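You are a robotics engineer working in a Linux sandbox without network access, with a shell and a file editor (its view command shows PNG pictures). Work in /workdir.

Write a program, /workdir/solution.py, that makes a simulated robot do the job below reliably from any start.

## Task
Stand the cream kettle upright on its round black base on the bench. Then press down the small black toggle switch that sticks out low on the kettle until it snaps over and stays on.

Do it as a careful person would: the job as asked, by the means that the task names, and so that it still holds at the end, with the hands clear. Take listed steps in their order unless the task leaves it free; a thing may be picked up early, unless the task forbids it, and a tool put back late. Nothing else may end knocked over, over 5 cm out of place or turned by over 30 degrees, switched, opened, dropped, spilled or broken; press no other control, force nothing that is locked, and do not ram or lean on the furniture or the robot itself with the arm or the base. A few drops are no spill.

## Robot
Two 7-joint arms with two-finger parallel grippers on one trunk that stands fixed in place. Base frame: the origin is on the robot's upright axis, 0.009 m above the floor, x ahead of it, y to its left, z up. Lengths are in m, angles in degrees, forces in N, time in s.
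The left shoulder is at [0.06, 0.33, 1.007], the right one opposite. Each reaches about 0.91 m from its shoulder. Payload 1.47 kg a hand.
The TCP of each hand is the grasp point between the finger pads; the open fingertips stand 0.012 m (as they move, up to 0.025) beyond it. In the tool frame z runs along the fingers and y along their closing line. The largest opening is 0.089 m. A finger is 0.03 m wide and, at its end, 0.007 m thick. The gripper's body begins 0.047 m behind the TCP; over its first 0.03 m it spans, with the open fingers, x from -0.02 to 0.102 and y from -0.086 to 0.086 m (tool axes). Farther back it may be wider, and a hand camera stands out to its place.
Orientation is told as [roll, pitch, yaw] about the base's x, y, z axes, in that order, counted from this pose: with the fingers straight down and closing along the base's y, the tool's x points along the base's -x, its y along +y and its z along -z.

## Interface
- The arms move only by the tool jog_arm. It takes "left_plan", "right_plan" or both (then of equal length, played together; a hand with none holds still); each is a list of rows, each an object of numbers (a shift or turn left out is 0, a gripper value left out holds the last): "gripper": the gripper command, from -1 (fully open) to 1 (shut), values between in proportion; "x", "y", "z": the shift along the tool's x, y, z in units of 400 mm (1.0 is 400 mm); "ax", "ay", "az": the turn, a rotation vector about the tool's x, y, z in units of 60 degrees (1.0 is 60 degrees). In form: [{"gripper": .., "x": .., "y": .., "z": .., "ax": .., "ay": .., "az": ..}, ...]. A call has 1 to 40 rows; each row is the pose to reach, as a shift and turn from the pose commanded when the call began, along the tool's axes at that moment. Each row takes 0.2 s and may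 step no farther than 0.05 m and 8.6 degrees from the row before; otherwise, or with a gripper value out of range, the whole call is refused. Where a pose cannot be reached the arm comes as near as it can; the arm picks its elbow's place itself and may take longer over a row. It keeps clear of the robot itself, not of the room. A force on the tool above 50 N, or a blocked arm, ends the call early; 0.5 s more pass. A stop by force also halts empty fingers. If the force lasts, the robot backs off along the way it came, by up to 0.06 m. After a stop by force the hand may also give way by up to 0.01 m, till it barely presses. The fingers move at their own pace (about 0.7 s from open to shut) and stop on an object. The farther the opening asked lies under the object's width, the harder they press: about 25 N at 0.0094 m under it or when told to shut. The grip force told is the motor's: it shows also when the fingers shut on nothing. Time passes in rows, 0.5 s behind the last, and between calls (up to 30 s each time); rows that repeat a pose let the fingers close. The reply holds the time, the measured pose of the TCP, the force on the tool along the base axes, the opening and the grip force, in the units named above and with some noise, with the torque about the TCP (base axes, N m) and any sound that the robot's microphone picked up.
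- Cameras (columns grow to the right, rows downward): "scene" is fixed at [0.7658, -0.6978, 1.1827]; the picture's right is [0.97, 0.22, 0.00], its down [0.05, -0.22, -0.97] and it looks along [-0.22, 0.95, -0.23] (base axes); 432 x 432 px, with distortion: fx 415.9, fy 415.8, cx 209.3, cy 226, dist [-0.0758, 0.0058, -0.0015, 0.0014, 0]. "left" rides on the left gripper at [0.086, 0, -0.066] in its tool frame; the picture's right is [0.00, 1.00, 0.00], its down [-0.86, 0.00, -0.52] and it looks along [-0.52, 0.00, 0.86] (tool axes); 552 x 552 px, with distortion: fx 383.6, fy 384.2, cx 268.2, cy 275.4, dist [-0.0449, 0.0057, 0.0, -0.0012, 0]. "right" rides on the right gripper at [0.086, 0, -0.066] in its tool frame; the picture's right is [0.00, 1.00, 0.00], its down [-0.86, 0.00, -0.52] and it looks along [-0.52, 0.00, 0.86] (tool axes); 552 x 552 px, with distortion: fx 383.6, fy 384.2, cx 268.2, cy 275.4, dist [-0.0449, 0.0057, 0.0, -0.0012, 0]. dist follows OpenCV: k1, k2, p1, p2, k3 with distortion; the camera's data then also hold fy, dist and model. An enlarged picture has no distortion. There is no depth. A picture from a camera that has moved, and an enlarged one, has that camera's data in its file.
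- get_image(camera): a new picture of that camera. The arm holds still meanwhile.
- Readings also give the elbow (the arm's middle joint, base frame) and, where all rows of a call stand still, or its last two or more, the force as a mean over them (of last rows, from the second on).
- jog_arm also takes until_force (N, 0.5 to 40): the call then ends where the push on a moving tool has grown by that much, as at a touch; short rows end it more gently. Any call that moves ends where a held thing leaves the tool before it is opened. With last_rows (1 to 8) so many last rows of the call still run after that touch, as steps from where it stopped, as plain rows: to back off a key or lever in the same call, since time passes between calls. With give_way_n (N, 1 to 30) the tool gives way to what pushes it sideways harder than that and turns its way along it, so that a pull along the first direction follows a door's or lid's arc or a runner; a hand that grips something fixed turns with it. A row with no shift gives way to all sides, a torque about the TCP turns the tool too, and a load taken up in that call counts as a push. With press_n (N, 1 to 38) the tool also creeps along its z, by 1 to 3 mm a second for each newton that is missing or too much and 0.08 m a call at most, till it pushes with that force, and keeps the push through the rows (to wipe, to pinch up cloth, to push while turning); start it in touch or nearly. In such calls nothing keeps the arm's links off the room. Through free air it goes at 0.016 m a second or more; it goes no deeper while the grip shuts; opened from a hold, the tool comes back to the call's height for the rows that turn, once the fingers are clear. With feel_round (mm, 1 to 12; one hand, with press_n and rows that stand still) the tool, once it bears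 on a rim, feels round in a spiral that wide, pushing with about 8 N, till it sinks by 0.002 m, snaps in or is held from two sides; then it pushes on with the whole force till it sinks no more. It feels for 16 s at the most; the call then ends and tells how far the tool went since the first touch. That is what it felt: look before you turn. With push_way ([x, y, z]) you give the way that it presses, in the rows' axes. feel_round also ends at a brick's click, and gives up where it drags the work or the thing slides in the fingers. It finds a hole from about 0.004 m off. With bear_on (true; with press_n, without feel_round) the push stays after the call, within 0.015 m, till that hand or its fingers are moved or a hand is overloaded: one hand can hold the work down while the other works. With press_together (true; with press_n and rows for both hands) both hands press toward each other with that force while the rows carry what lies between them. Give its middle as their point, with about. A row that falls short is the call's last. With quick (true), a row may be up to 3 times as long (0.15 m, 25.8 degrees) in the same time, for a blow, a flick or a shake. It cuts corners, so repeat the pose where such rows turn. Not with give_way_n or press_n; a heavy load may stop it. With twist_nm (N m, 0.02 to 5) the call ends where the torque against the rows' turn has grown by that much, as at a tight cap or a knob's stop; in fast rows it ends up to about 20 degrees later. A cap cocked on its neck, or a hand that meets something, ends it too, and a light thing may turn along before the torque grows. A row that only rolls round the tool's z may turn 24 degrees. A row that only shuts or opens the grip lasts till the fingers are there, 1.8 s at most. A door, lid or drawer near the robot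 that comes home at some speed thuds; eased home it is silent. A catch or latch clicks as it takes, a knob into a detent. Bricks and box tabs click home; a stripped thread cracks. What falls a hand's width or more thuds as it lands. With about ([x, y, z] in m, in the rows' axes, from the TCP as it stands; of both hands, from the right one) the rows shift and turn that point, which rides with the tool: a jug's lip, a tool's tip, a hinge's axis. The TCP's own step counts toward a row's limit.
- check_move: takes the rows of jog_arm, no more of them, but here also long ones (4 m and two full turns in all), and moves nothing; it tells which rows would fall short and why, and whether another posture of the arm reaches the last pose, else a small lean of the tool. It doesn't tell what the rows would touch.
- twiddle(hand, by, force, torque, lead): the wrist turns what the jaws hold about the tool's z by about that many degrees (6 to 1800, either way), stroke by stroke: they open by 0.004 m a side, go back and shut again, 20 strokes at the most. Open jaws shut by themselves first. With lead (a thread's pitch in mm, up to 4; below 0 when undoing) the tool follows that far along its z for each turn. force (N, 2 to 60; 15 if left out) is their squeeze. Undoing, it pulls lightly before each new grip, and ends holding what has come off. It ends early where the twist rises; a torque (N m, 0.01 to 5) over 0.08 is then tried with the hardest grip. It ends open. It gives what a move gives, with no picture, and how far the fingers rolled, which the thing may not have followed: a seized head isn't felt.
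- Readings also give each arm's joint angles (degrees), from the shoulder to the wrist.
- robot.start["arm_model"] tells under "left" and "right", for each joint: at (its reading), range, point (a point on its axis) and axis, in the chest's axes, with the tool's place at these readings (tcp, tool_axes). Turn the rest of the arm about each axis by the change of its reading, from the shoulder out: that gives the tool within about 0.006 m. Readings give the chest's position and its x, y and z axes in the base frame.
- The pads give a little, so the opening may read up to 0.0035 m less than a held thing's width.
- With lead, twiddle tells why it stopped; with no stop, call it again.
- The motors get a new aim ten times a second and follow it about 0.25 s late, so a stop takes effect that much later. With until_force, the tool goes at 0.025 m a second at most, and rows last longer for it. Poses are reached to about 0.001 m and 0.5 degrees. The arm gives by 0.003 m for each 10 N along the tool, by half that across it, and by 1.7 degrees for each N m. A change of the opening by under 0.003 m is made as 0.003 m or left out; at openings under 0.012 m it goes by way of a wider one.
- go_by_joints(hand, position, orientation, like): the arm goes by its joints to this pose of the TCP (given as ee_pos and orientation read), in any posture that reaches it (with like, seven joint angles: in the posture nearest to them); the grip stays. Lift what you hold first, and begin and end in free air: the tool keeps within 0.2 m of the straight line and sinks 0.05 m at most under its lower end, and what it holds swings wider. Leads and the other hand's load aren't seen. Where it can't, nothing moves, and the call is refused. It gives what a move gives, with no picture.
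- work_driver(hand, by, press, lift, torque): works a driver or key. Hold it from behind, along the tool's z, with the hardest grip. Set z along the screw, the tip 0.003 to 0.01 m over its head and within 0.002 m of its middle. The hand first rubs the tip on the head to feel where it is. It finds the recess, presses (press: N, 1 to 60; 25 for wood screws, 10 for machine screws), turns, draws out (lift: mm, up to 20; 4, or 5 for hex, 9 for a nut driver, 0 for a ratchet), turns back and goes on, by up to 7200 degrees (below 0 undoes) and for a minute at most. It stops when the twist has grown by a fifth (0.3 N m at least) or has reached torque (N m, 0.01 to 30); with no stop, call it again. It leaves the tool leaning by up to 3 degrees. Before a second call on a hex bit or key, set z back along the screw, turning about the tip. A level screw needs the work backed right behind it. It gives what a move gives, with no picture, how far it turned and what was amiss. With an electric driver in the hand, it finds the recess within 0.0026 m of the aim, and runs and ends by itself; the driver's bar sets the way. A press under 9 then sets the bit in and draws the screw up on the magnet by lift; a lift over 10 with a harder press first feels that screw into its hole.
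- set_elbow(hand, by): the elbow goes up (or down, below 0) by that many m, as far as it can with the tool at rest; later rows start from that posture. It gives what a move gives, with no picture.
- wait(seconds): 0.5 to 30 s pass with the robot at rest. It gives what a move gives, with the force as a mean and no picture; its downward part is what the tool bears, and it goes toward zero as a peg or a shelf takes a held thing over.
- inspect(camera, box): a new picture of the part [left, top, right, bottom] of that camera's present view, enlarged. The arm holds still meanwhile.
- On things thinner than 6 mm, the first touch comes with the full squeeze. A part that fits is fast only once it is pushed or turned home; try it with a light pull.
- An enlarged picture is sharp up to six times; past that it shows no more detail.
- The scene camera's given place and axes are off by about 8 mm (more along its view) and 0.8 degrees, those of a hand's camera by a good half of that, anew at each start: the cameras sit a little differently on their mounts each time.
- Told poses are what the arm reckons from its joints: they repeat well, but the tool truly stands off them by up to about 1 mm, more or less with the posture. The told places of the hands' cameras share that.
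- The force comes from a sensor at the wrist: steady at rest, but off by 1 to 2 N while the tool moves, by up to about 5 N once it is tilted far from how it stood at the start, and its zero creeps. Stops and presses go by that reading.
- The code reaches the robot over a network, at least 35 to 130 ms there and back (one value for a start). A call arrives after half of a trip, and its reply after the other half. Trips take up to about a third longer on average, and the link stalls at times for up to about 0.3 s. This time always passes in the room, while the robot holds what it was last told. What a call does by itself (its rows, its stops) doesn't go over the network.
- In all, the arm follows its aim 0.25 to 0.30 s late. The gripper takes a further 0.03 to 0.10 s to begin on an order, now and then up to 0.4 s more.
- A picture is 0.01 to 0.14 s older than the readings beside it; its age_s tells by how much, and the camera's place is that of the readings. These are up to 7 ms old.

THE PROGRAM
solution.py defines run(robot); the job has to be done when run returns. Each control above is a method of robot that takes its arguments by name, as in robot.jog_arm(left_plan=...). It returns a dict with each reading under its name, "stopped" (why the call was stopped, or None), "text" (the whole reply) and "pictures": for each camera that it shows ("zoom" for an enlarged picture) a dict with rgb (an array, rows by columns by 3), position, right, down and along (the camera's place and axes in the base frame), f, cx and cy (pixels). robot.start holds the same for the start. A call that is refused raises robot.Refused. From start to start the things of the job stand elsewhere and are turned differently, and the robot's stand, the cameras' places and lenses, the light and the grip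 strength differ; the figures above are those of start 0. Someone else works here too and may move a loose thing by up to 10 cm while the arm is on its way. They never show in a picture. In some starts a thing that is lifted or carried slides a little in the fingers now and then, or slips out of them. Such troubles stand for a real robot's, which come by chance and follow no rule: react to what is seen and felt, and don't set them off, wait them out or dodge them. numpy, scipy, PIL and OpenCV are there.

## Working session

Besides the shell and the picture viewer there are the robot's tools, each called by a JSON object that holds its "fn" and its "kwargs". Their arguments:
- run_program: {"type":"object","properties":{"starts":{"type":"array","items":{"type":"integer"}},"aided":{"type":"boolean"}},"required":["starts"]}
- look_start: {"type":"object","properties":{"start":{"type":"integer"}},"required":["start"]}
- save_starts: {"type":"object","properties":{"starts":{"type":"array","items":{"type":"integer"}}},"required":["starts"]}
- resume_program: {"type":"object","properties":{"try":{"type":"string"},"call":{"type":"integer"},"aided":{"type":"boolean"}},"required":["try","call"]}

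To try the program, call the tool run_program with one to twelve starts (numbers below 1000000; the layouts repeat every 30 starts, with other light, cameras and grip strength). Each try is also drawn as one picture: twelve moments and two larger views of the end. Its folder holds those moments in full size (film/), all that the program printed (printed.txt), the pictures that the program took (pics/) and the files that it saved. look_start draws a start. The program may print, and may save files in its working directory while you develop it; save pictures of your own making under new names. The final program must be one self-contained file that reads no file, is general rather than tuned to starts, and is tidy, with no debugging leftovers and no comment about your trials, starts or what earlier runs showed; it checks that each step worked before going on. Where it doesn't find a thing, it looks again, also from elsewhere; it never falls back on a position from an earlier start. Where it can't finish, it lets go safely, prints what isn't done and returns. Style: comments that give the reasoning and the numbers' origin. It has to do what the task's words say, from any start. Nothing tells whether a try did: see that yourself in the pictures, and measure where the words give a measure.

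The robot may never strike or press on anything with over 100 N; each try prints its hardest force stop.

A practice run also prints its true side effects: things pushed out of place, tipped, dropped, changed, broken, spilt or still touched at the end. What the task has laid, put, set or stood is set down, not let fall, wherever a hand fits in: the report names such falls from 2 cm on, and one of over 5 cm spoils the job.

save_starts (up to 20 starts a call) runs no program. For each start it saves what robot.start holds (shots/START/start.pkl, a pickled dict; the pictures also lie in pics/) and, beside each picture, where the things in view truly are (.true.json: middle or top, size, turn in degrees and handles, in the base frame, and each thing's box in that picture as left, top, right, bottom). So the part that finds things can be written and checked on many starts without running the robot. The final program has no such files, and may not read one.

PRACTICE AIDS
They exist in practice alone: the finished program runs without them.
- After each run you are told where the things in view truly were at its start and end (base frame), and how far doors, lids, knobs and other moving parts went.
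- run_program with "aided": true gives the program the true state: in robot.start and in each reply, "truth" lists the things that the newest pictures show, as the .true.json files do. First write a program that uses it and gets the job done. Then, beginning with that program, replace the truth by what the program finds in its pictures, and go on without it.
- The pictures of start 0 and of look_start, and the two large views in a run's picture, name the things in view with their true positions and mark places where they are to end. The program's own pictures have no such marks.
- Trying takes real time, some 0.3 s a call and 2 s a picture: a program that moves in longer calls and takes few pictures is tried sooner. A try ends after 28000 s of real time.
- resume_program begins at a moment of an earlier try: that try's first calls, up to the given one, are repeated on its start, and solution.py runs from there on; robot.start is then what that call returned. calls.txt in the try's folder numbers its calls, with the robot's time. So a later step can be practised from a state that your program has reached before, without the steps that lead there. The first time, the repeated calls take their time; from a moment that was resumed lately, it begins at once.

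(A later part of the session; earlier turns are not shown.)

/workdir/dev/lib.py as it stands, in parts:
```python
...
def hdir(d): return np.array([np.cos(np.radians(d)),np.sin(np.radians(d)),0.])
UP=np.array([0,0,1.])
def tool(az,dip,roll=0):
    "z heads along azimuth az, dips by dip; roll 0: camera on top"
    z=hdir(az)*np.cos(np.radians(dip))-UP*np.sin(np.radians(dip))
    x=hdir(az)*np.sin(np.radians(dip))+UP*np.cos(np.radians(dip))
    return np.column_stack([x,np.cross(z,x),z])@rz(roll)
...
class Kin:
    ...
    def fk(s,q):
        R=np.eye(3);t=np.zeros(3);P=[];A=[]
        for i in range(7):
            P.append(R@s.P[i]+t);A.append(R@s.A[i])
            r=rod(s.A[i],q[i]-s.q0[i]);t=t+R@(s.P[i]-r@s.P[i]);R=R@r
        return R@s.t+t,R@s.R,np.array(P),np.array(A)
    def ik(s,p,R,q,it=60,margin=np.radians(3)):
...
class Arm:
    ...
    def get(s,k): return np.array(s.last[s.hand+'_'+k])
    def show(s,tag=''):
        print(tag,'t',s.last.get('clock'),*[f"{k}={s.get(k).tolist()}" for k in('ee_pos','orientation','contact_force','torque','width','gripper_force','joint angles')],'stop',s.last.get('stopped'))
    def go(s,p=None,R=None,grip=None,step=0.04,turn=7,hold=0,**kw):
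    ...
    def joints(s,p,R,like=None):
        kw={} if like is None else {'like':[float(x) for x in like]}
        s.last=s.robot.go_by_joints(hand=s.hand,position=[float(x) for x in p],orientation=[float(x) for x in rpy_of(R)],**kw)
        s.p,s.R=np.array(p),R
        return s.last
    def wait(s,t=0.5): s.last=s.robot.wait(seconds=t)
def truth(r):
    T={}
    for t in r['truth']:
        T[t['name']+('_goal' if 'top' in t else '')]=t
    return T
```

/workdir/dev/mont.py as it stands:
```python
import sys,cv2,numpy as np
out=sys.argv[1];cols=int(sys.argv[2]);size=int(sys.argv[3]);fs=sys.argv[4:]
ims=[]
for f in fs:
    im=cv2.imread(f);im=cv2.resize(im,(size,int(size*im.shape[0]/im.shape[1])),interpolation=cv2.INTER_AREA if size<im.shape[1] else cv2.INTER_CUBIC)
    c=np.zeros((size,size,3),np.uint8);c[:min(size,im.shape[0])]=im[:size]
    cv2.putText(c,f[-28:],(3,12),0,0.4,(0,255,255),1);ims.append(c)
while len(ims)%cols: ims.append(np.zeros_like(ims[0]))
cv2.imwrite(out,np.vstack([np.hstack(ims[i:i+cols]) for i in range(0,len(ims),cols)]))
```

View /workdir/dev/m1.png

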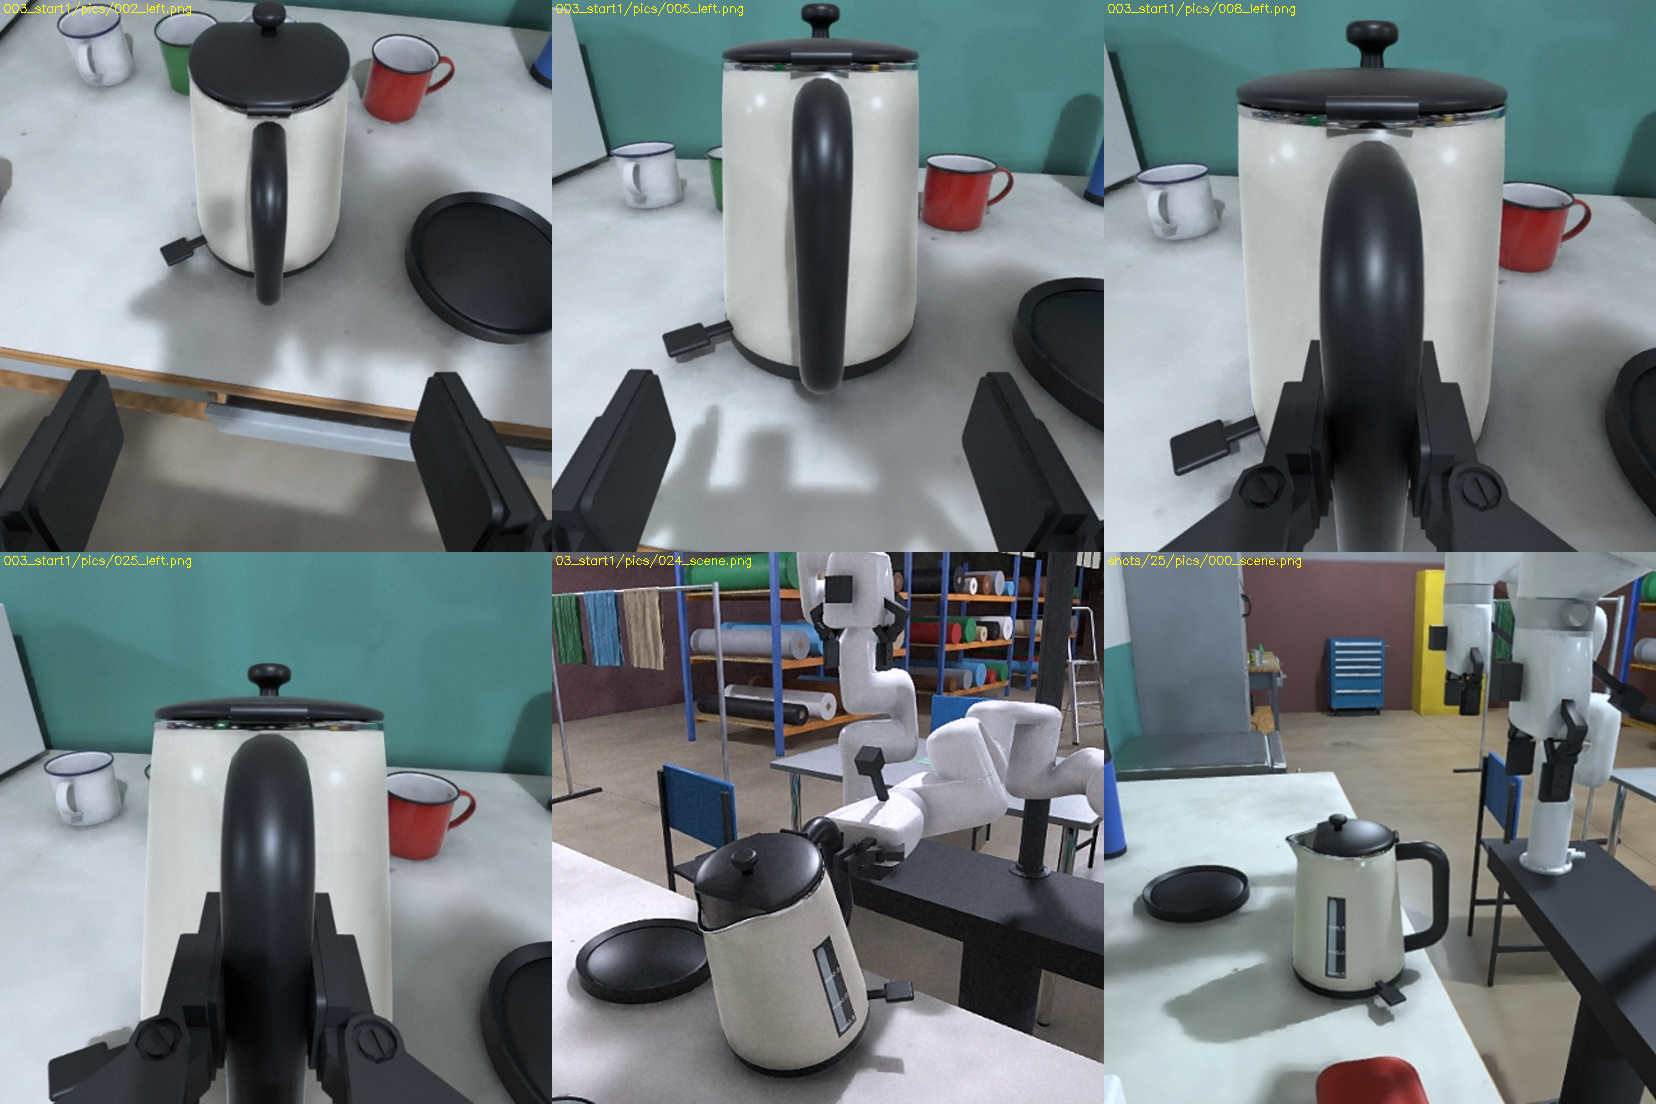

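```bash
cd /workdir; cat > dev/e2.py <<'E'
def kt(robot):
    r=robot.get_image(camera='scene');k=truth(r).get('kettle');print('   K',k['centre'],k['yaw'],'tilt',k['tilt'],k['foot_top_z'],k['handles']);return k
def run(robot):
    T=truth(robot.start);k=T['kettle'];yaw=k['yaw'];c=np.array(k['centre'])-0.0283*hdir(yaw);c[2]=k['foot_top_z'][0]
    L=Arm(robot,'left')
    az=yaw+90
    L.joints(c+0.03*hdir(yaw)-0.2*hdir(az)+0.12*UP,tool(az,-15));L.show('view')
    robot.get_image(camera='left')
    for dip,h in((0,0.125),(25,0.10)):
        R=tool(az,dip);g=c+0.122*hdir(yaw)+h*UP
        L.go(g-0.1*R[:,2],R,grip=0.05);L.show('pre');robot.get_image(camera='left')
        L.go(g,step=0.01,until_force=8);L.show('at');robot.get_image(camera='left')
        L.go(grip=1,hold=3);L.show('grip')
        for i in range(3):
            L.go(L.p+0.012*UP,step=0.004);L.wait();L.show('lift');k=kt(robot)
        robot.get_image(camera='left')
        L.wait(5);L.show('lift');kt(robot)
        L.go(L.p-0.036*UP,step=0.004);L.show('down')
        L.go(grip=0.05,hold=3)
        L.go(g-0.1*R[:,2])
        k=kt(robot);yaw=k['yaw'];c=np.array(k['centre'])-0.0283*hdir(yaw);c[2]=k['foot_top_z'][0];az=yaw+90
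E
cat dev/lib.py dev/e2.py > solution.py
```

```text
(no output)
```

{"fn": "run_program", "kwargs": {"starts": [2], "aided": true}}

```text
start 2: the program ran to its end; ended at 64 s after 44 calls; force stops 0; side effects: none; picture: runs/004_start2/film.png
truly, at the start (base frame, m): kettle middle [0.692, 0.178, 0.948], turned -114.0 degrees; kettle base top [0.714, -0.121, 0.867], turned 98.0 degrees; kettle switch middle [0.594, 0.195, 0.872], turned to -0.0 degrees (shut 0.0, open 14.0); kettle lid middle [0.704, 0.203, 1.049], turned to -0.0 degrees (shut 0.0, open 82.0); kettle base middle [0.714, -0.121, 0.861], turned -82.0 degrees
truly, at the end (base frame, m): kettle middle [0.687, 0.176, 0.948], turned -112.0 degrees; kettle base top [0.714, -0.121, 0.867], turned 98.0 degrees; kettle switch middle [0.589, 0.191, 0.872], turned to 0.0 degrees (shut 0.0, open 14.0); kettle lid middle [0.698, 0.202, 1.049], turned to -0.0 degrees (shut 0.0, open 82.0); kettle base middle [0.714, -0.121, 0.861], turned -82.0 degrees; lid middle [0.753, 0.502, 0.909], turned -97.0 degrees; lunch box middle [0.753, 0.502, 0.88], turned -97.0 degrees
truly, parts that move: kettle switch turns from 0 (shut) to 14 (open) degrees: -0 at the start, -0 to -0 on the way, 0 at the end; kettle lid turns from 0 (shut) to 82 (open) degrees: -0 at the start, -0 to -0 on the way, -0 at the end
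0.51, 0.28, 0.01] width=0.0241 gripper_force=28.3 joint angles=[100.9, 99.8, -87.4, 128.5, -172.4, 52.9, -86.4] stop None
   K [0.689, 0.172, 0.948] -115.0 tilt 0 [0.85, 1.046] [[0.65, 0.087, 0.963]]
pre t 34.5 ee_pos=[0.5626, 0.134, 0.964] orientation=[3.8, 86.2, 158.4] contact_force=[0.2, -0.1, 0.2] torque=[0.09, -0.06, 0.03] width=0.0422 gripper_force=0.2 joint angles=[118.9, 117.7, -80.9, 149.1, -175.2, 57.8, -64.4] stop None
at t 39.9 ee_pos=[0.6526, 0.0917, 0.9568] orientation=[-3.0, 86.5, 151.2] contact_force=[0.1, 0.2, -0.1] torque=[0.08, -0.1, 0.02] width=0.0422 gripper_force=0.1 joint angles=[100.9, 117.8, -90.0, 128.3, -175.3, 53.2, -66.1] stop None
grip t 41.7 ee_pos=[0.6523, 0.0903, 0.9565] orientation=[14.4, 86.3, 168.5] contact_force=[-0.4, -2.5, -0.2] torque=[-0.42, 0.28, -0.05] width=0.0241 gripper_force=28.1 joint angles=[101.0, 117.3, -89.9, 128.3, -175.4, 53.3, -65.5] stop None
lift t 44.2 ee_pos=[0.6501, 0.0943, 0.9599] orientation=[29.9, 86.1, -176.5] contact_force=[0.4, 0.2, -11.5] torque=[-0.81, 0.37, 0.02] width=0.0238 gripper_force=27.3 joint angles=[101.0, 116.9, -89.9, 129.4, -175.1, 54.9, -65.0] stop None
   K [0.689, 0.177, 0.95] -115.0 tilt 1 [0.85, 1.05] [[0.649, 0.092, 0.966]]
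lift t 47.2 ee_pos=[0.6454, 0.0973, 0.9723] orientation=[6.3, 87.1, 159.6] contact_force=[0.4, 0.0, -11.9] torque=[-0.9, 0.43, -0.03] width=0.0267 gripper_force=27.7 joint angles=[101.2, 117.3, -90.9, 131.1, -175.6, 56.3, -65.6] stop None
   K [0.685, 0.178, 0.955] -116.0 tilt 4 [0.848, 1.063] [[0.644, 0.095, 0.978]]
lift t 50.4 ee_pos=[0.6425, 0.0984, 0.9775] orientation=[1.2, 87.2, 154.0] contact_force=[0.2, 0.4, -12.3] torque=[-0.92, 0.38, 0.01] width=0.0277 gripper_force=28.2 joint angles=[101.3, 117.3, -91.2, 132.0, -175.8, 57.4, -65.6] stop None
   K [0.682, 0.178, 0.958] -117.0 tilt 6 [0.848, 1.068] [[0.641, 0.097, 0.982]]
lift t 56.2 ee_pos=[0.6425, 0.0984, 0.9775] orientation=[0.8, 87.2, 153.6] contact_force=[0.4, 0.3, -12.3] torque=[-0.91, 0.36, 0.0] width=0.0277 gripper_force=27.6 joint angles=[101.3, 117.3, -91.2, 132.0, -175.8, 57.4, -65.6] stop None
   K [0.682, 0.178, 0.958] -117.0 tilt 6 [0.848, 1.068] [[0.641, 0.097, 0.982]]
down t 58.9 ee_pos=[0.6531, 0.0886, 0.9571] orientation=[-9.8, 88.2, 142.9] contact_force=[-4.5, -2.0, 7.6] torque=[-0.56, 0.1, 0.11] width=0.0238 gripper_force=28.1 joint angles=[99.9, 98.2, -85.8, 128.5, -174.3, 56.2, -86.9] stop None
   K [0.687, 0.176, 0.948] -112.0 tilt 0 [0.85, 1.046] [[0.652, 0.09, 0.963]]
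```

```bash
cd /workdir; head -14 runs/004_start2/printed.txt | cut -c1-300; python3 dev/mont.py dev/m1.png 3 552 $(ls runs/004_start2/pics/*_left.png | sed -n 2,7p)
```

```text
view t 3.5 ee_pos=[0.5087, 0.2574, 0.9696] orientation=[-179.5, 74.9, -23.7] contact_force=[0.4, 0.3, 0.0] torque=[0.1, -0.1, -0.03] width=0.0888 gripper_force=0.1 joint angles=[97.2, 64.6, -72.0, 166.4, -156.5, 99.1, -117.7] stop None
pre t 5.1 ee_pos=[0.5628, 0.1328, 0.9751] orientation=[108.1, 89.8, -95.8] contact_force=[0.1, -0.6, 0.0] torque=[0.11, -0.08, 0.11] width=0.0416 gripper_force=0.0 joint angles=[115.1, 72.9, -86.3, 149.3, -175.2, 58.3, -109.3] stop None
at t 9.9 ee_pos=[0.6545, 0.0923, 0.9742] orientation=[119.7, 89.9, -84.2] contact_force=[0.3, 0.3, -0.2] torque=[0.06, -0.1, -0.02] width=0.0416 gripper_force=0.1 joint angles=[99.8, 84.6, -84.7, 128.0, -175.0, 52.3, -99.4] stop None
grip t 11.8 ee_pos=[0.654, 0.0929, 0.9745] orientation=[96.4, 88.9, -107.5] contact_force=[1.3, 2.0, -0.2] torque=[-0.41, 0.09, 0.04] width=0.0231 gripper_force=27.8 joint angles=[99.8, 84.2, -84.7, 128.1, -175.1, 52.3, -98.9] stop None
lift t 14.4 ee_pos=[0.655, 0.093, 0.985] orientation=[19.4, 89.7, 175.7] contact_force=[-0.1, -0.2, -11.3] torque=[-0.86, 0.35, 0.01] width=0.0257 gripper_force=27.3 joint angles=[100.4, 114.1, -91.9, 127.6, -175.7, 50.0, -68.8] stop None
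   K [0.691, 0.174, 0.952] -114.0 tilt 2 [0.85, 1.055] [[0.653, 0.089, 0.971]]
lift t 17.1 ee_pos=[0.6533, 0.0942, 0.9954] orientation=[100.8, 89.9, -104.1] contact_force=[0.2, 0.1, -12.4] torque=[-0.91, 0.38, 0.06] width=0.0271 gripper_force=27.7 joint angles=[99.7, 117.0, -93.6, 128.6, -175.7, 52.1, -65.4] stop None
   K [0.69, 0.172, 0.957] -115.0 tilt 5 [0.849, 1.065] [[0.651, 0.089, 0.981]]
lift t 20.0 ee_pos=[0.6522, 0.0929, 0.9982] orientation=[165.3, 89.5, -40.0] contact_force=[-0.2, -0.4, -11.6] torque=[-0.88, 0.35, 0.01] width=0.0281 gripper_force=27.5 joint angles=[99.7, 117.1, -93.7, 128.7, -175.0, 52.5, -65.7] stop None
   K [0.689, 0.171, 0.959] -115.0 tilt 6 [0.849, 1.068] [[0.65, 0.088, 0.984]]
lift t 25.7 ee_pos=[0.6522, 0.0929, 0.9982] orientation=[166.5, 89.5, -38.8] contact_force=[-0.2, -0.3, -11.5] torque=[-0.86, 0.36, 0.03] width=0.0281 gripper_force=28.0 joint angles=[99.7, 117.1, -93.7, 128.7, -175.0, 52.5, -65.7] stop None
   K [0.689, 0.171, 0.959] -115.0 tilt 6 [0.849, 1.068] [[0.65, 0.088, 0.984]]
down t 28.4 ee_pos=[0.6509, 0.0891, 0.9773] orientation=[-150.8, 88.7, 3.7] contact_force=[-1.8, -3.2, 10.9] torque=[-0.51, 0.28, 0.01] width=0.0241 gripper_force=28.3 joint angles=[100.9, 99.8, -87.4, 128.5, -172.4, 52.9, -86.4] stop None
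   K [0.689, 0.172, 0.948] -115.0 tilt 0 [0.85, 1.046] [[0.65, 0.087, 0.963]]
```

View /workdir/dev/m1.png

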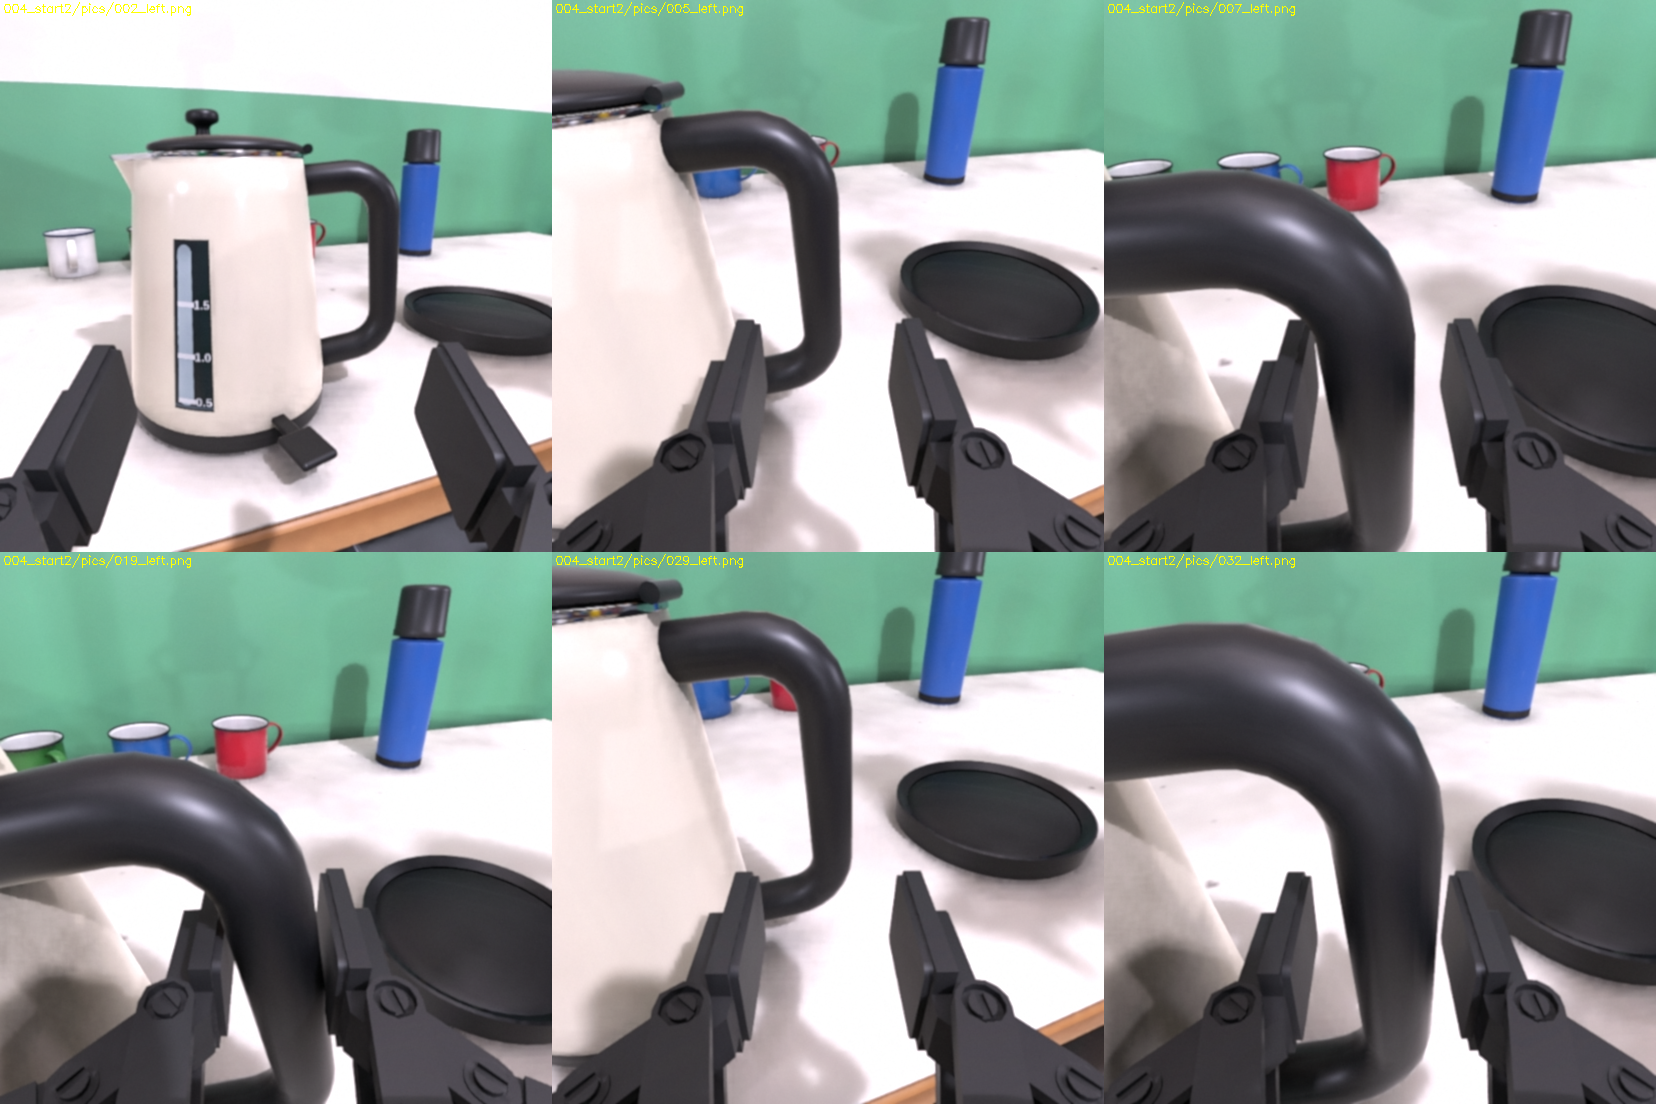

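```bash
cd /workdir; cat > dev/cam.py <<'E'
import json,cv2,numpy as np
def load(path):
    j=json.load(open(path.replace('.png','.json')));j['rgb']=cv2.imread(path)[:,:,::-1].copy()
    for k in('position','right','down','along'): j[k]=np.array(j[k])
    return j
def proj(c,P):
    d=np.asarray(P)-c['position'];z=d@c['along'];x=d@c['right']/z;y=d@c['down']/z
    k1,k2,p1,p2,k3=c.get('dist',[0]*5);r=x*x+y*y;g=1+k1*r+k2*r*r+k3*r**3
    return np.stack([c['f']*(x*g+2*p1*x*y+p2*(r+2*x*x))+c['cx'],c.get('fy',c['f'])*(y*g+p1*(r+2*y*y)+2*p2*x*y)+c['cy']],-1)
E
cat > dev/rect.py <<'E'
import sys;sys.path.insert(0,'dev')
from cam import *;from lib import *
c=load('runs/004_start2/pics/002_left.png');o=np.array([0.7038,0.2034,0.85]);u=hdir(-114)
r=np.arange(-0.1,0.16,0.0002);z=np.arange(0.24,-0.02,-0.0002)
P=o+r[None,:,None]*u+z[:,None,None]*UP
uv=proj(c,P).astype(np.float32);im=cv2.remap(c['rgb'][:,:,::-1].copy(),uv[...,0],uv[...,1],cv2.INTER_CUBIC)
for a in range(-10,16):
    x=int((a/100+0.1)/0.0002);cv2.line(im,(x,0),(x,len(z)),(0,0,255) if a%5==0 else (255,200,0),1);cv2.putText(im,str(a),(x+2,12),0,0.45,(0,0,0),1)
for a in range(-2,24):
    y=int((0.24-a/100)/0.0002);cv2.line(im,(0,y),(len(r),y),(0,0,255) if a%5==0 else (255,200,0),1);cv2.putText(im,str(a),(2,y-2),0,0.45,(0,0,0),1)
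cv2.imwrite('dev/m1.png',im)
E
python3 dev/rect.py
```

```text
(no output)
```

View /workdir/dev/m1.png

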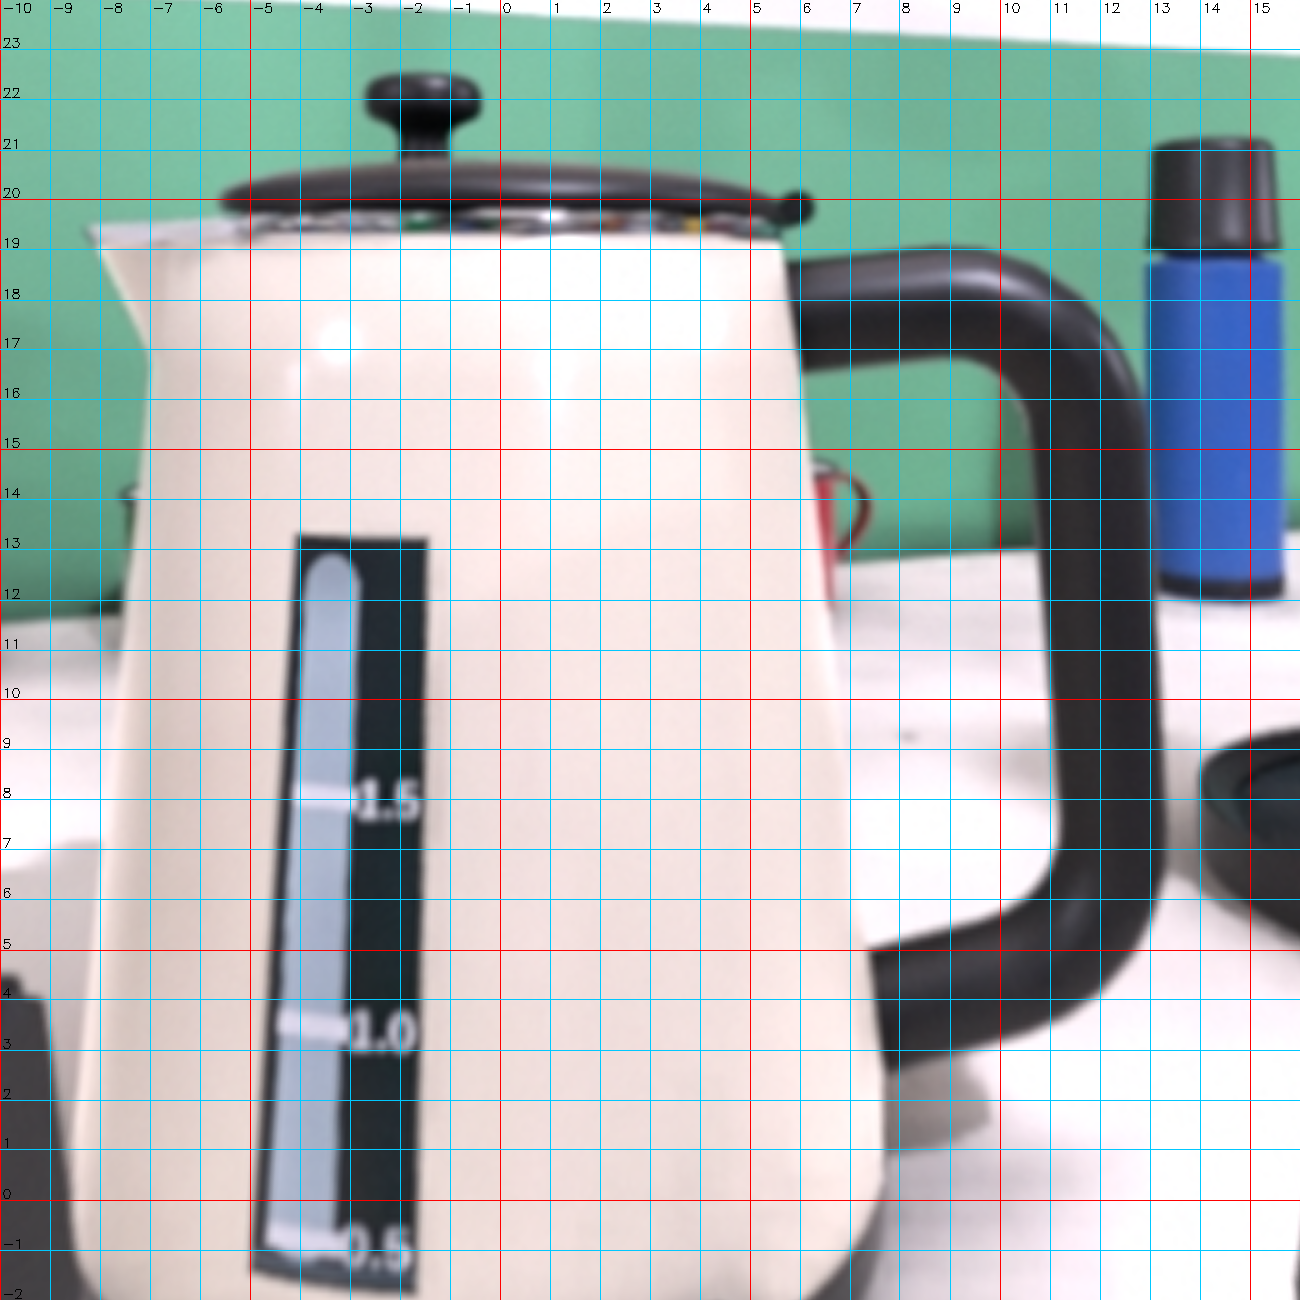

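```bash
cd /workdir; cat >> dev/lib.py <<'E'
def postures(kin,p,R,n=60,seed=0):
    rng=np.random.default_rng(seed);out=[]
    for i in range(n):
        q,ok=kin.ik(p,R,rng.uniform(kin.lim[:,0],kin.lim[:,1])*0.8)
        if ok:
            P=kin.fk(q)[2];m=np.degrees(np.minimum(q-kin.lim[:,0],kin.lim[:,1]-q).min())
            out.append((min(m,35)/35+3*(P[3][2]-1.0),np.degrees(q),P[3],m))
    return sorted(out,key=lambda o:-o[0])
def kt(robot):
    r=robot.get_image(camera='scene');k=truth(r).get('kettle');print('   K',k['centre'],k['yaw'],'tilt',k['tilt'],k['foot_top_z'],k['handles']);return k
def kpose(k):
    yaw=k['yaw'];c=np.array(k['centre'])-0.0283*hdir(yaw);c[2]=k['foot_top_z'][0];return c,yaw
E
cat > dev/e3.py <<'E'
def run(robot):
    c,yaw=kpose(truth(robot.start)['kettle'])
    L=Arm(robot,'left')
    for i,(dip,r,deep) in enumerate(((0,0.083,0.0),(0,0.083,0.012),(20,0.083,0.005))):
        az=yaw+90
        R=tool(az,dip,90);g=c+r*hdir(yaw)+0.179*UP+deep*R[:,2]
        if i==0:
            ps=postures(L.kin,g-0.05*R[:,2],R);print([(np.round(p[1]).tolist(),np.round(p[2],2).tolist()) for p in ps[:4]])
            L.joints(g-0.1*R[:,2],R,like=ps[0][1])
        L.go(g-0.1*R[:,2],R,grip=0.0);L.show('pre');robot.get_image(camera='left')
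        L.go(g,step=0.01,until_force=8);L.show('at')
        L.go(grip=1,hold=3);L.show('grip')
        for j in range(4):
            L.go(L.p+0.012*UP,step=0.004);L.wait();L.show('lift');k=kt(robot)
        robot.get_image(camera='left')
        L.wait(5);L.show('lift');kt(robot)
        L.go(L.p-0.048*UP,step=0.004);L.show('down')
        L.go(grip=0.0,hold=3)
        L.go(g-0.1*R[:,2])
        c,yaw=kpose(kt(robot))
E
cat dev/lib.py dev/e3.py > solution.py
```

```text
(no output)
```

{"fn": "run_program", "kwargs": {"starts": [2], "aided": true}}

```text
start 2: the program ran to its end; ended at 103 s after 70 calls; force stops 0; side effects: none; picture: runs/005_start2/film.png
truly, at the start (base frame, m): kettle middle [0.692, 0.178, 0.948], turned -114.0 degrees; kettle base top [0.714, -0.121, 0.867], turned 98.0 degrees; kettle switch middle [0.594, 0.195, 0.872], turned to -0.0 degrees (shut 0.0, open 14.0); kettle lid middle [0.704, 0.203, 1.049], turned to -0.0 degrees (shut 0.0, open 82.0); kettle base middle [0.714, -0.121, 0.861], turned -82.0 degrees
truly, at the end (base frame, m): kettle middle [0.68, 0.179, 0.948], turned -126.0 degrees; kettle base top [0.714, -0.121, 0.867], turned 98.0 degrees; kettle switch middle [0.588, 0.217, 0.872], turned to 0.0 degrees (shut 0.0, open 14.0); kettle lid middle [0.697, 0.202, 1.049], turned to -0.0 degrees (shut 0.0, open 82.0); kettle base middle [0.714, -0.121, 0.861], turned -82.0 degrees; lid middle [0.753, 0.502, 0.909], turned -97.0 degrees; lunch box middle [0.753, 0.502, 0.88], turned -97.0 degrees
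truly, parts that move: kettle switch turns from 0 (shut) to 14 (open) degrees: -0 at the start, -0 to -0 on the way, 0 at the end; kettle lid turns from 0 (shut) to 82 (open) degrees: -0 at the start, -0 to -0 on the way, -0 at the end
-0.4] torque=[0.04, -0.12, 0.05] width=0.0446 gripper_force=0.1 joint angles=[73.9, 68.6, -106.2, 133.4, -46.2, -89.5, -3.7] stop None
at t 75.8 ee_pos=[0.6566, 0.1319, 1.0272] orientation=[-70.1, -0.1, 61.0] contact_force=[0.1, 0.0, 0.0] torque=[0.06, -0.06, 0.04] width=0.0446 gripper_force=0.0 joint angles=[68.4, 63.5, -91.2, 118.3, -41.8, -73.9, -6.6] stop None
grip t 77.6 ee_pos=[0.6566, 0.1317, 1.0269] orientation=[-70.1, -0.2, 61.0] contact_force=[-0.2, -0.3, 0.0] torque=[0.23, 0.23, 0.08] width=0.0257 gripper_force=27.9 joint angles=[68.4, 63.6, -91.2, 118.4, -41.8, -73.8, -6.6] stop None
lift t 81.2 ee_pos=[0.6567, 0.132, 1.0392] orientation=[-70.0, 0.2, 60.9] contact_force=[0.0, 0.2, -13.4] torque=[-0.75, 0.17, 0.03] width=0.0257 gripper_force=28.2 joint angles=[68.4, 62.9, -92.8, 117.1, -43.6, -74.0, -4.5] stop None
   K [0.675, 0.18, 0.957] -125.0 tilt 7 [0.846, 1.069] [[0.622, 0.103, 0.978]]
lift t 83.8 ee_pos=[0.6564, 0.1311, 1.0508] orientation=[-70.0, 0.3, 60.9] contact_force=[-0.1, 0.1, -13.9] torque=[-0.77, 0.21, 0.04] width=0.0261 gripper_force=27.5 joint angles=[68.7, 61.7, -93.9, 116.2, -45.6, -73.4, -3.4] stop None
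   K [0.673, 0.178, 0.969] -128.0 tilt 9 [0.852, 1.085] [[0.618, 0.105, 0.991]]
lift t 86.4 ee_pos=[0.6563, 0.1314, 1.0626] orientation=[-70.0, 0.3, 60.9] contact_force=[-0.3, 0.2, -13.9] torque=[-0.76, 0.19, 0.06] width=0.0261 gripper_force=28.0 joint angles=[68.9, 60.5, -95.0, 115.2, -47.4, -73.0, -2.4] stop None
   K [0.673, 0.179, 0.98] -128.0 tilt 9 [0.864, 1.097] [[0.617, 0.105, 1.003]]
lift t 89.0 ee_pos=[0.6567, 0.1315, 1.0748] orientation=[-70.0, 0.3, 60.9] contact_force=[-0.1, 0.0, -14.0] torque=[-0.76, 0.19, 0.04] width=0.0261 gripper_force=28.3 joint angles=[68.9, 59.3, -96.0, 113.9, -49.3, -72.4, -1.1] stop None
   K [0.673, 0.179, 0.993] -128.0 tilt 9 [0.876, 1.109] [[0.618, 0.105, 1.016]]
lift t 94.7 ee_pos=[0.6567, 0.1315, 1.0749] orientation=[-70.0, 0.3, 60.9] contact_force=[-0.1, 0.0, -13.9] torque=[-0.76, 0.2, 0.05] width=0.0261 gripper_force=28.0 joint angles=[68.9, 59.2, -96.0, 113.9, -49.3, -72.4, -1.1] stop None
   K [0.673, 0.179, 0.993] -128.0 tilt 9 [0.876, 1.109] [[0.618, 0.105, 1.016]]
down t 98.0 ee_pos=[0.6561, 0.1317, 1.0302] orientation=[-70.3, -1.4, 60.9] contact_force=[-1.5, -1.7, -4.7] torque=[-0.01, -0.29, 0.09] width=0.0267 gripper_force=26.8 joint angles=[68.9, 64.0, -92.1, 118.5, -41.8, -73.9, -7.0] stop None
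   K [0.68, 0.179, 0.948] -126.0 tilt 0 [0.85, 1.046] [[0.625, 0.104, 0.963]]
```

```bash
cd /workdir; d=$(ls -d runs/* | tail -1); cat $d/printed.txt | sed 's/gripper_force/gf/; s/contact_force/F/; s/orientation/o/; s/joint angles/q/' | cut -c1-230; python3 dev/mont.py dev/m1.png 3 500 $(ls $d/pics/*_left.png | sed -n 2,5p) $(ls $d/pics/*_scene.png | sed -n '5p;11p')
```

```text
[([-28.0, 32.0, 47.0, 139.0, -10.0, -68.0, -109.0], [0.24, 0.38, 1.24]), ([-29.0, 33.0, 48.0, 139.0, -10.0, -68.0, -110.0], [0.24, 0.39, 1.23]), ([146.0, -36.0, -125.0, 139.0, -9.0, -68.0, -116.0], [0.25, 0.41, 1.22]), ([22.0, 24.
pre t 6.6 ee_pos=[0.5781, 0.1689, 1.0289] o=[-89.9, -0.2, 65.9] F=[0.2, 0.2, -0.1] torque=[0.08, -0.1, 0.0] width=0.0449 gf=0.1 q=[77.5, 82.3, -91.2, 143.6, -5.7, -90.0, -5.6] stop None
at t 11.3 ee_pos=[0.6694, 0.1284, 1.0291] o=[-89.9, -0.2, 65.9] F=[0.3, 0.2, 0.0] torque=[0.08, -0.1, 0.0] width=0.0449 gf=0.1 q=[70.6, 82.5, -89.1, 123.4, -4.7, -76.7, -5.2] stop None
grip t 13.1 ee_pos=[0.6696, 0.1286, 1.0284] o=[-89.8, -0.2, 65.9] F=[0.0, 0.1, 0.0] torque=[-0.01, -0.27, -0.06] width=0.0257 gf=27.4 q=[70.6, 82.5, -89.0, 123.5, -4.7, -76.7, -5.2] stop None
lift t 15.6 ee_pos=[0.6699, 0.1279, 1.0363] o=[-89.7, 1.7, 65.9] F=[0.3, 0.2, -13.9] torque=[-0.74, 0.26, 0.0] width=0.0261 gf=27.6 q=[70.7, 80.7, -89.4, 123.4, -6.3, -76.4, -4.0] stop None
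   K [0.691, 0.174, 0.953] -114.0 tilt 3 [0.85, 1.056] [[0.653, 0.089, 0.973]]
lift t 19.1 ee_pos=[0.67, 0.1283, 1.0525] o=[-89.9, 0.1, 65.9] F=[0.4, 0.2, -14.0] torque=[-0.79, 0.27, -0.01] width=0.0261 gf=27.5 q=[70.8, 79.7, -91.4, 123.0, -8.5, -76.2, -4.5] stop None
   K [0.692, 0.176, 0.971] -114.0 tilt 1 [0.87, 1.071] [[0.654, 0.091, 0.988]]
lift t 21.7 ee_pos=[0.6695, 0.1279, 1.065] o=[-89.9, 0.1, 65.9] F=[0.3, 0.1, -13.8] torque=[-0.77, 0.29, 0.0] width=0.0261 gf=28.1 q=[71.0, 78.6, -93.0, 122.8, -10.4, -75.8, -3.7] stop None
   K [0.691, 0.176, 0.983] -114.0 tilt 1 [0.883, 1.084] [[0.654, 0.091, 1.001]]
lift t 24.2 ee_pos=[0.6699, 0.1279, 1.0772] o=[-89.9, 0.1, 65.8] F=[0.1, 0.1, -13.8] torque=[-0.79, 0.28, 0.01] width=0.0261 gf=28.2 q=[71.0, 77.2, -94.2, 122.2, -12.3, -75.5, -3.3] stop None
   K [0.692, 0.176, 0.995] -114.0 tilt 1 [0.895, 1.096] [[0.654, 0.091, 1.013]]
lift t 30.0 ee_pos=[0.6699, 0.1279, 1.0773] o=[-89.9, 0.1, 65.8] F=[0.3, 0.1, -13.8] torque=[-0.77, 0.28, 0.0] width=0.0261 gf=28.4 q=[71.0, 77.2, -94.2, 122.2, -12.3, -75.5, -3.3] stop None
   K [0.692, 0.176, 0.995] -114.0 tilt 1 [0.895, 1.096] [[0.654, 0.091, 1.013]]
down t 33.3 ee_pos=[0.6699, 0.1278, 1.0304] o=[-90.0, -0.5, 65.9] F=[0.3, -0.2, -11.2] torque=[-0.49, 0.1, -0.05] width=0.0261 gf=27.5 q=[70.6, 82.3, -89.1, 123.4, -4.8, -76.7, -5.7] stop None
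   K [0.691, 0.177, 0.948] -115.0 tilt 0 [0.85, 1.046] [[0.652, 0.092, 0.963]]
pre t 37.9 ee_pos=[0.5877, 0.1641, 1.0287] o=[-90.0, 0.1, 65.0] F=[0.1, 0.1, -0.1] torque=[0.08, -0.1, 0.02] width=0.0446 gf=0.0 q=[76.1, 81.4, -90.3, 141.1, -5.6, -89.7, -6.3] stop None
at t 42.7 ee_pos=[0.6788, 0.1218, 1.0286] o=[-90.1, 0.1, 65.0] F=[0.1, -0.1, 0.0] torque=[0.09, -0.09, 0.03] width=0.0446 gf=0.1 q=[69.2, 82.6, -88.6, 120.6, -4.4, -76.2, -5.0] stop None
grip t 44.5 ee_pos=[0.6786, 0.1217, 1.0284] o=[-90.1, -0.3, 65.0] F=[0.0, -1.8, 0.0] torque=[0.3, -0.23, 0.04] width=0.0277 gf=26.4 q=[69.2, 82.8, -88.7, 120.6, -4.3, -76.3, -5.2] stop None
lift t 47.0 ee_pos=[0.6793, 0.1222, 1.0372] o=[-90.2, 1.6, 65.0] F=[0.0, 0.1, -12.8] torque=[-0.68, 0.09, 0.03] width=0.0284 gf=25.2 q=[69.1, 81.0, -89.0, 120.5, -5.7, -76.0, -4.1] stop None
   K [0.689, 0.174, 0.954] -115.0 tilt 3 [0.85, 1.058] [[0.65, 0.09, 0.974]]
lift t 49.6 ee_pos=[0.6793, 0.1224, 1.0502] o=[-89.9, 0.3, 64.9] F=[0.3, 0.3, -13.8] torque=[-0.72, 0.13, -0.01] width=0.0314 gf=24.2 q=[69.2, 79.9, -90.8, 120.2, -8.2, -75.8, -4.2] stop None
   K [0.688, 0.17, 0.964] -116.0 tilt 6 [0.854, 1.075] [[0.648, 0.088, 0.99]]
lift t 53.0 ee_pos=[0.6789, 0.1225, 1.065] o=[-89.8, 0.2, 64.9] F=[0.1, 0.0, -13.9] torque=[-0.66, 0.08, 0.03] width=0.034 gf=23.4 q=[69.3, 78.2, -92.3, 119.8, -10.5, -75.5, -3.8] stop None
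   K [0.687, 0.166, 0.977] -119.0 tilt 10 [0.858, 1.095] [[0.643, 0.087, 1.008]]
lift t 55.9 ee_pos=[0.6788, 0.1226, 1.0796] o=[-90.2, 0.2, 65.1] F=[0.2, 0.3, -9.7] torque=[-0.1, -0.28, 0.05] width=0.0191 gf=23.1 q=[69.6, 77.7, -94.2, 119.5, -11.9, -75.0, -2.4] stop None
   K [0.673, 0.163, 0.981] -121.0 tilt 23 [0.844, 1.117] [[0.631, 0.095, 1.031]]
lift t 61.6 ee_pos=[0.6788, 0.1226, 1.0796] o=[-90.1, 0.2, 65.1] F=[0.2, 0.4, -9.7] torque=[-0.1, -0.26, 0.04] width=0.0191 gf=23.5 q=[69.6, 77.7, -94.2, 119.5, -12.0, -75.0, -2.4] stop None
   K [0.673, 0.163, 0.981] -121.0 tilt 23 [0.844, 1.117] [[0.631, 0.095, 1.031]]
down t 64.9 ee_pos=[0.6779, 0.1205, 1.0361] o=[-90.0, -1.6, 65.0] F=[-0.9, -2.5, 1.5] torque=[0.92, -0.42, 0.08] width=0.0208 gf=22.7 q=[69.5, 83.2, -90.4, 120.7, -5.3, -76.1, -4.8] stop None
   K [0.679, 0.182, 0.948] -119.0 tilt 0 [0.85, 1.046] [[0.633, 0.101, 0.963]]
pre t 71.1 ee_pos=[0.5742, 0.1775, 1.0616] o=[-70.2, -0.1, 61.0] F=[-0.2, 0.0, -0.4] torque=[0.04, -0.12, 0.05] width=0.0446 gf=0.1 q=[73.9, 68.6, -106.2, 133.4, -46.2, -89.5, -3.7] stop None
at t 75.8 ee_pos=[0.6566, 0.1319, 1.0272] o=[-70.1, -0.1, 61.0] F=[0.1, 0.0, 0.0] torque=[0.06, -0.06, 0.04] width=0.0446 gf=0.0 q=[68.4, 63.5, -91.2, 118.3, -41.8, -73.9, -6.6] stop None
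grip t 77.6 ee_pos=[0.6566, 0.1317, 1.0269] o=[-70.1, -0.2, 61.0] F=[-0.2, -0.3, 0.0] torque=[0.23, 0.23, 0.08] width=0.0257 gf=27.9 q=[68.4, 63.6, -91.2, 118.4, -41.8, -73.8, -6.6] stop None
lift t 81.2 ee_pos=[0.6567, 0.132, 1.0392] o=[-70.0, 0.2, 60.9] F=[0.0, 0.2, -13.4] torque=[-0.75, 0.17, 0.03] width=0.0257 gf=28.2 q=[68.4, 62.9, -92.8, 117.1, -43.6, -74.0, -4.5] stop None
   K [0.675, 0.18, 0.957] -125.0 tilt 7 [0.846, 1.069] [[0.622, 0.103, 0.978]]
lift t 83.8 ee_pos=[0.6564, 0.1311, 1.0508] o=[-70.0, 0.3, 60.9] F=[-0.1, 0.1, -13.9] torque=[-0.77, 0.21, 0.04] width=0.0261 gf=27.5 q=[68.7, 61.7, -93.9, 116.2, -45.6, -73.4, -3.4] stop None
   K [0.673, 0.178, 0.969] -128.0 tilt 9 [0.852, 1.085] [[0.618, 0.105, 0.991]]
lift t 86.4 ee_pos=[0.6563, 0.1314, 1.0626] o=[-70.0, 0.3, 60.9] F=[-0.3, 0.2, -13.9] torque=[-0.76, 0.19, 0.06] width=0.0261 gf=28.0 q=[68.9, 60.5, -95.0, 115.2, -47.4, -73.0, -2.4] stop None
   K [0.673, 0.179, 0.98] -128.0 tilt 9 [0.864, 1.097] [[0.617, 0.105, 1.003]]
lift t 89.0 ee_pos=[0.6567, 0.1315, 1.0748] o=[-70.0, 0.3, 60.9] F=[-0.1, 0.0, -14.0] torque=[-0.76, 0.19, 0.04] width=0.0261 gf=28.3 q=[68.9, 59.3, -96.0, 113.9, -49.3, -72.4, -1.1] stop None
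   K [0.673, 0.179, 0.993] -128.0 tilt 9 [0.876, 1.109] [[0.618, 0.105, 1.016]]
lift t 94.7 ee_pos=[0.6567, 0.1315, 1.0749] o=[-70.0, 0.3, 60.9] F=[-0.1, 0.0, -13.9] torque=[-0.76, 0.2, 0.05] width=0.0261 gf=28.0 q=[68.9, 59.2, -96.0, 113.9, -49.3, -72.4, -1.1] stop None
   K [0.673, 0.179, 0.993] -128.0 tilt 9 [0.876, 1.109] [[0.618, 0.105, 1.016]]
down t 98.0 ee_pos=[0.6561, 0.1317, 1.0302] o=[-70.3, -1.4, 60.9] F=[-1.5, -1.7, -4.7] torque=[-0.01, -0.29, 0.09] width=0.0267 gf=26.8 q=[68.9, 64.0, -92.1, 118.5, -41.8, -73.9, -7.0] stop None
   K [0.68, 0.179, 0.948] -126.0 tilt 0 [0.85, 1.046] [[0.625, 0.104, 0.963]]
```

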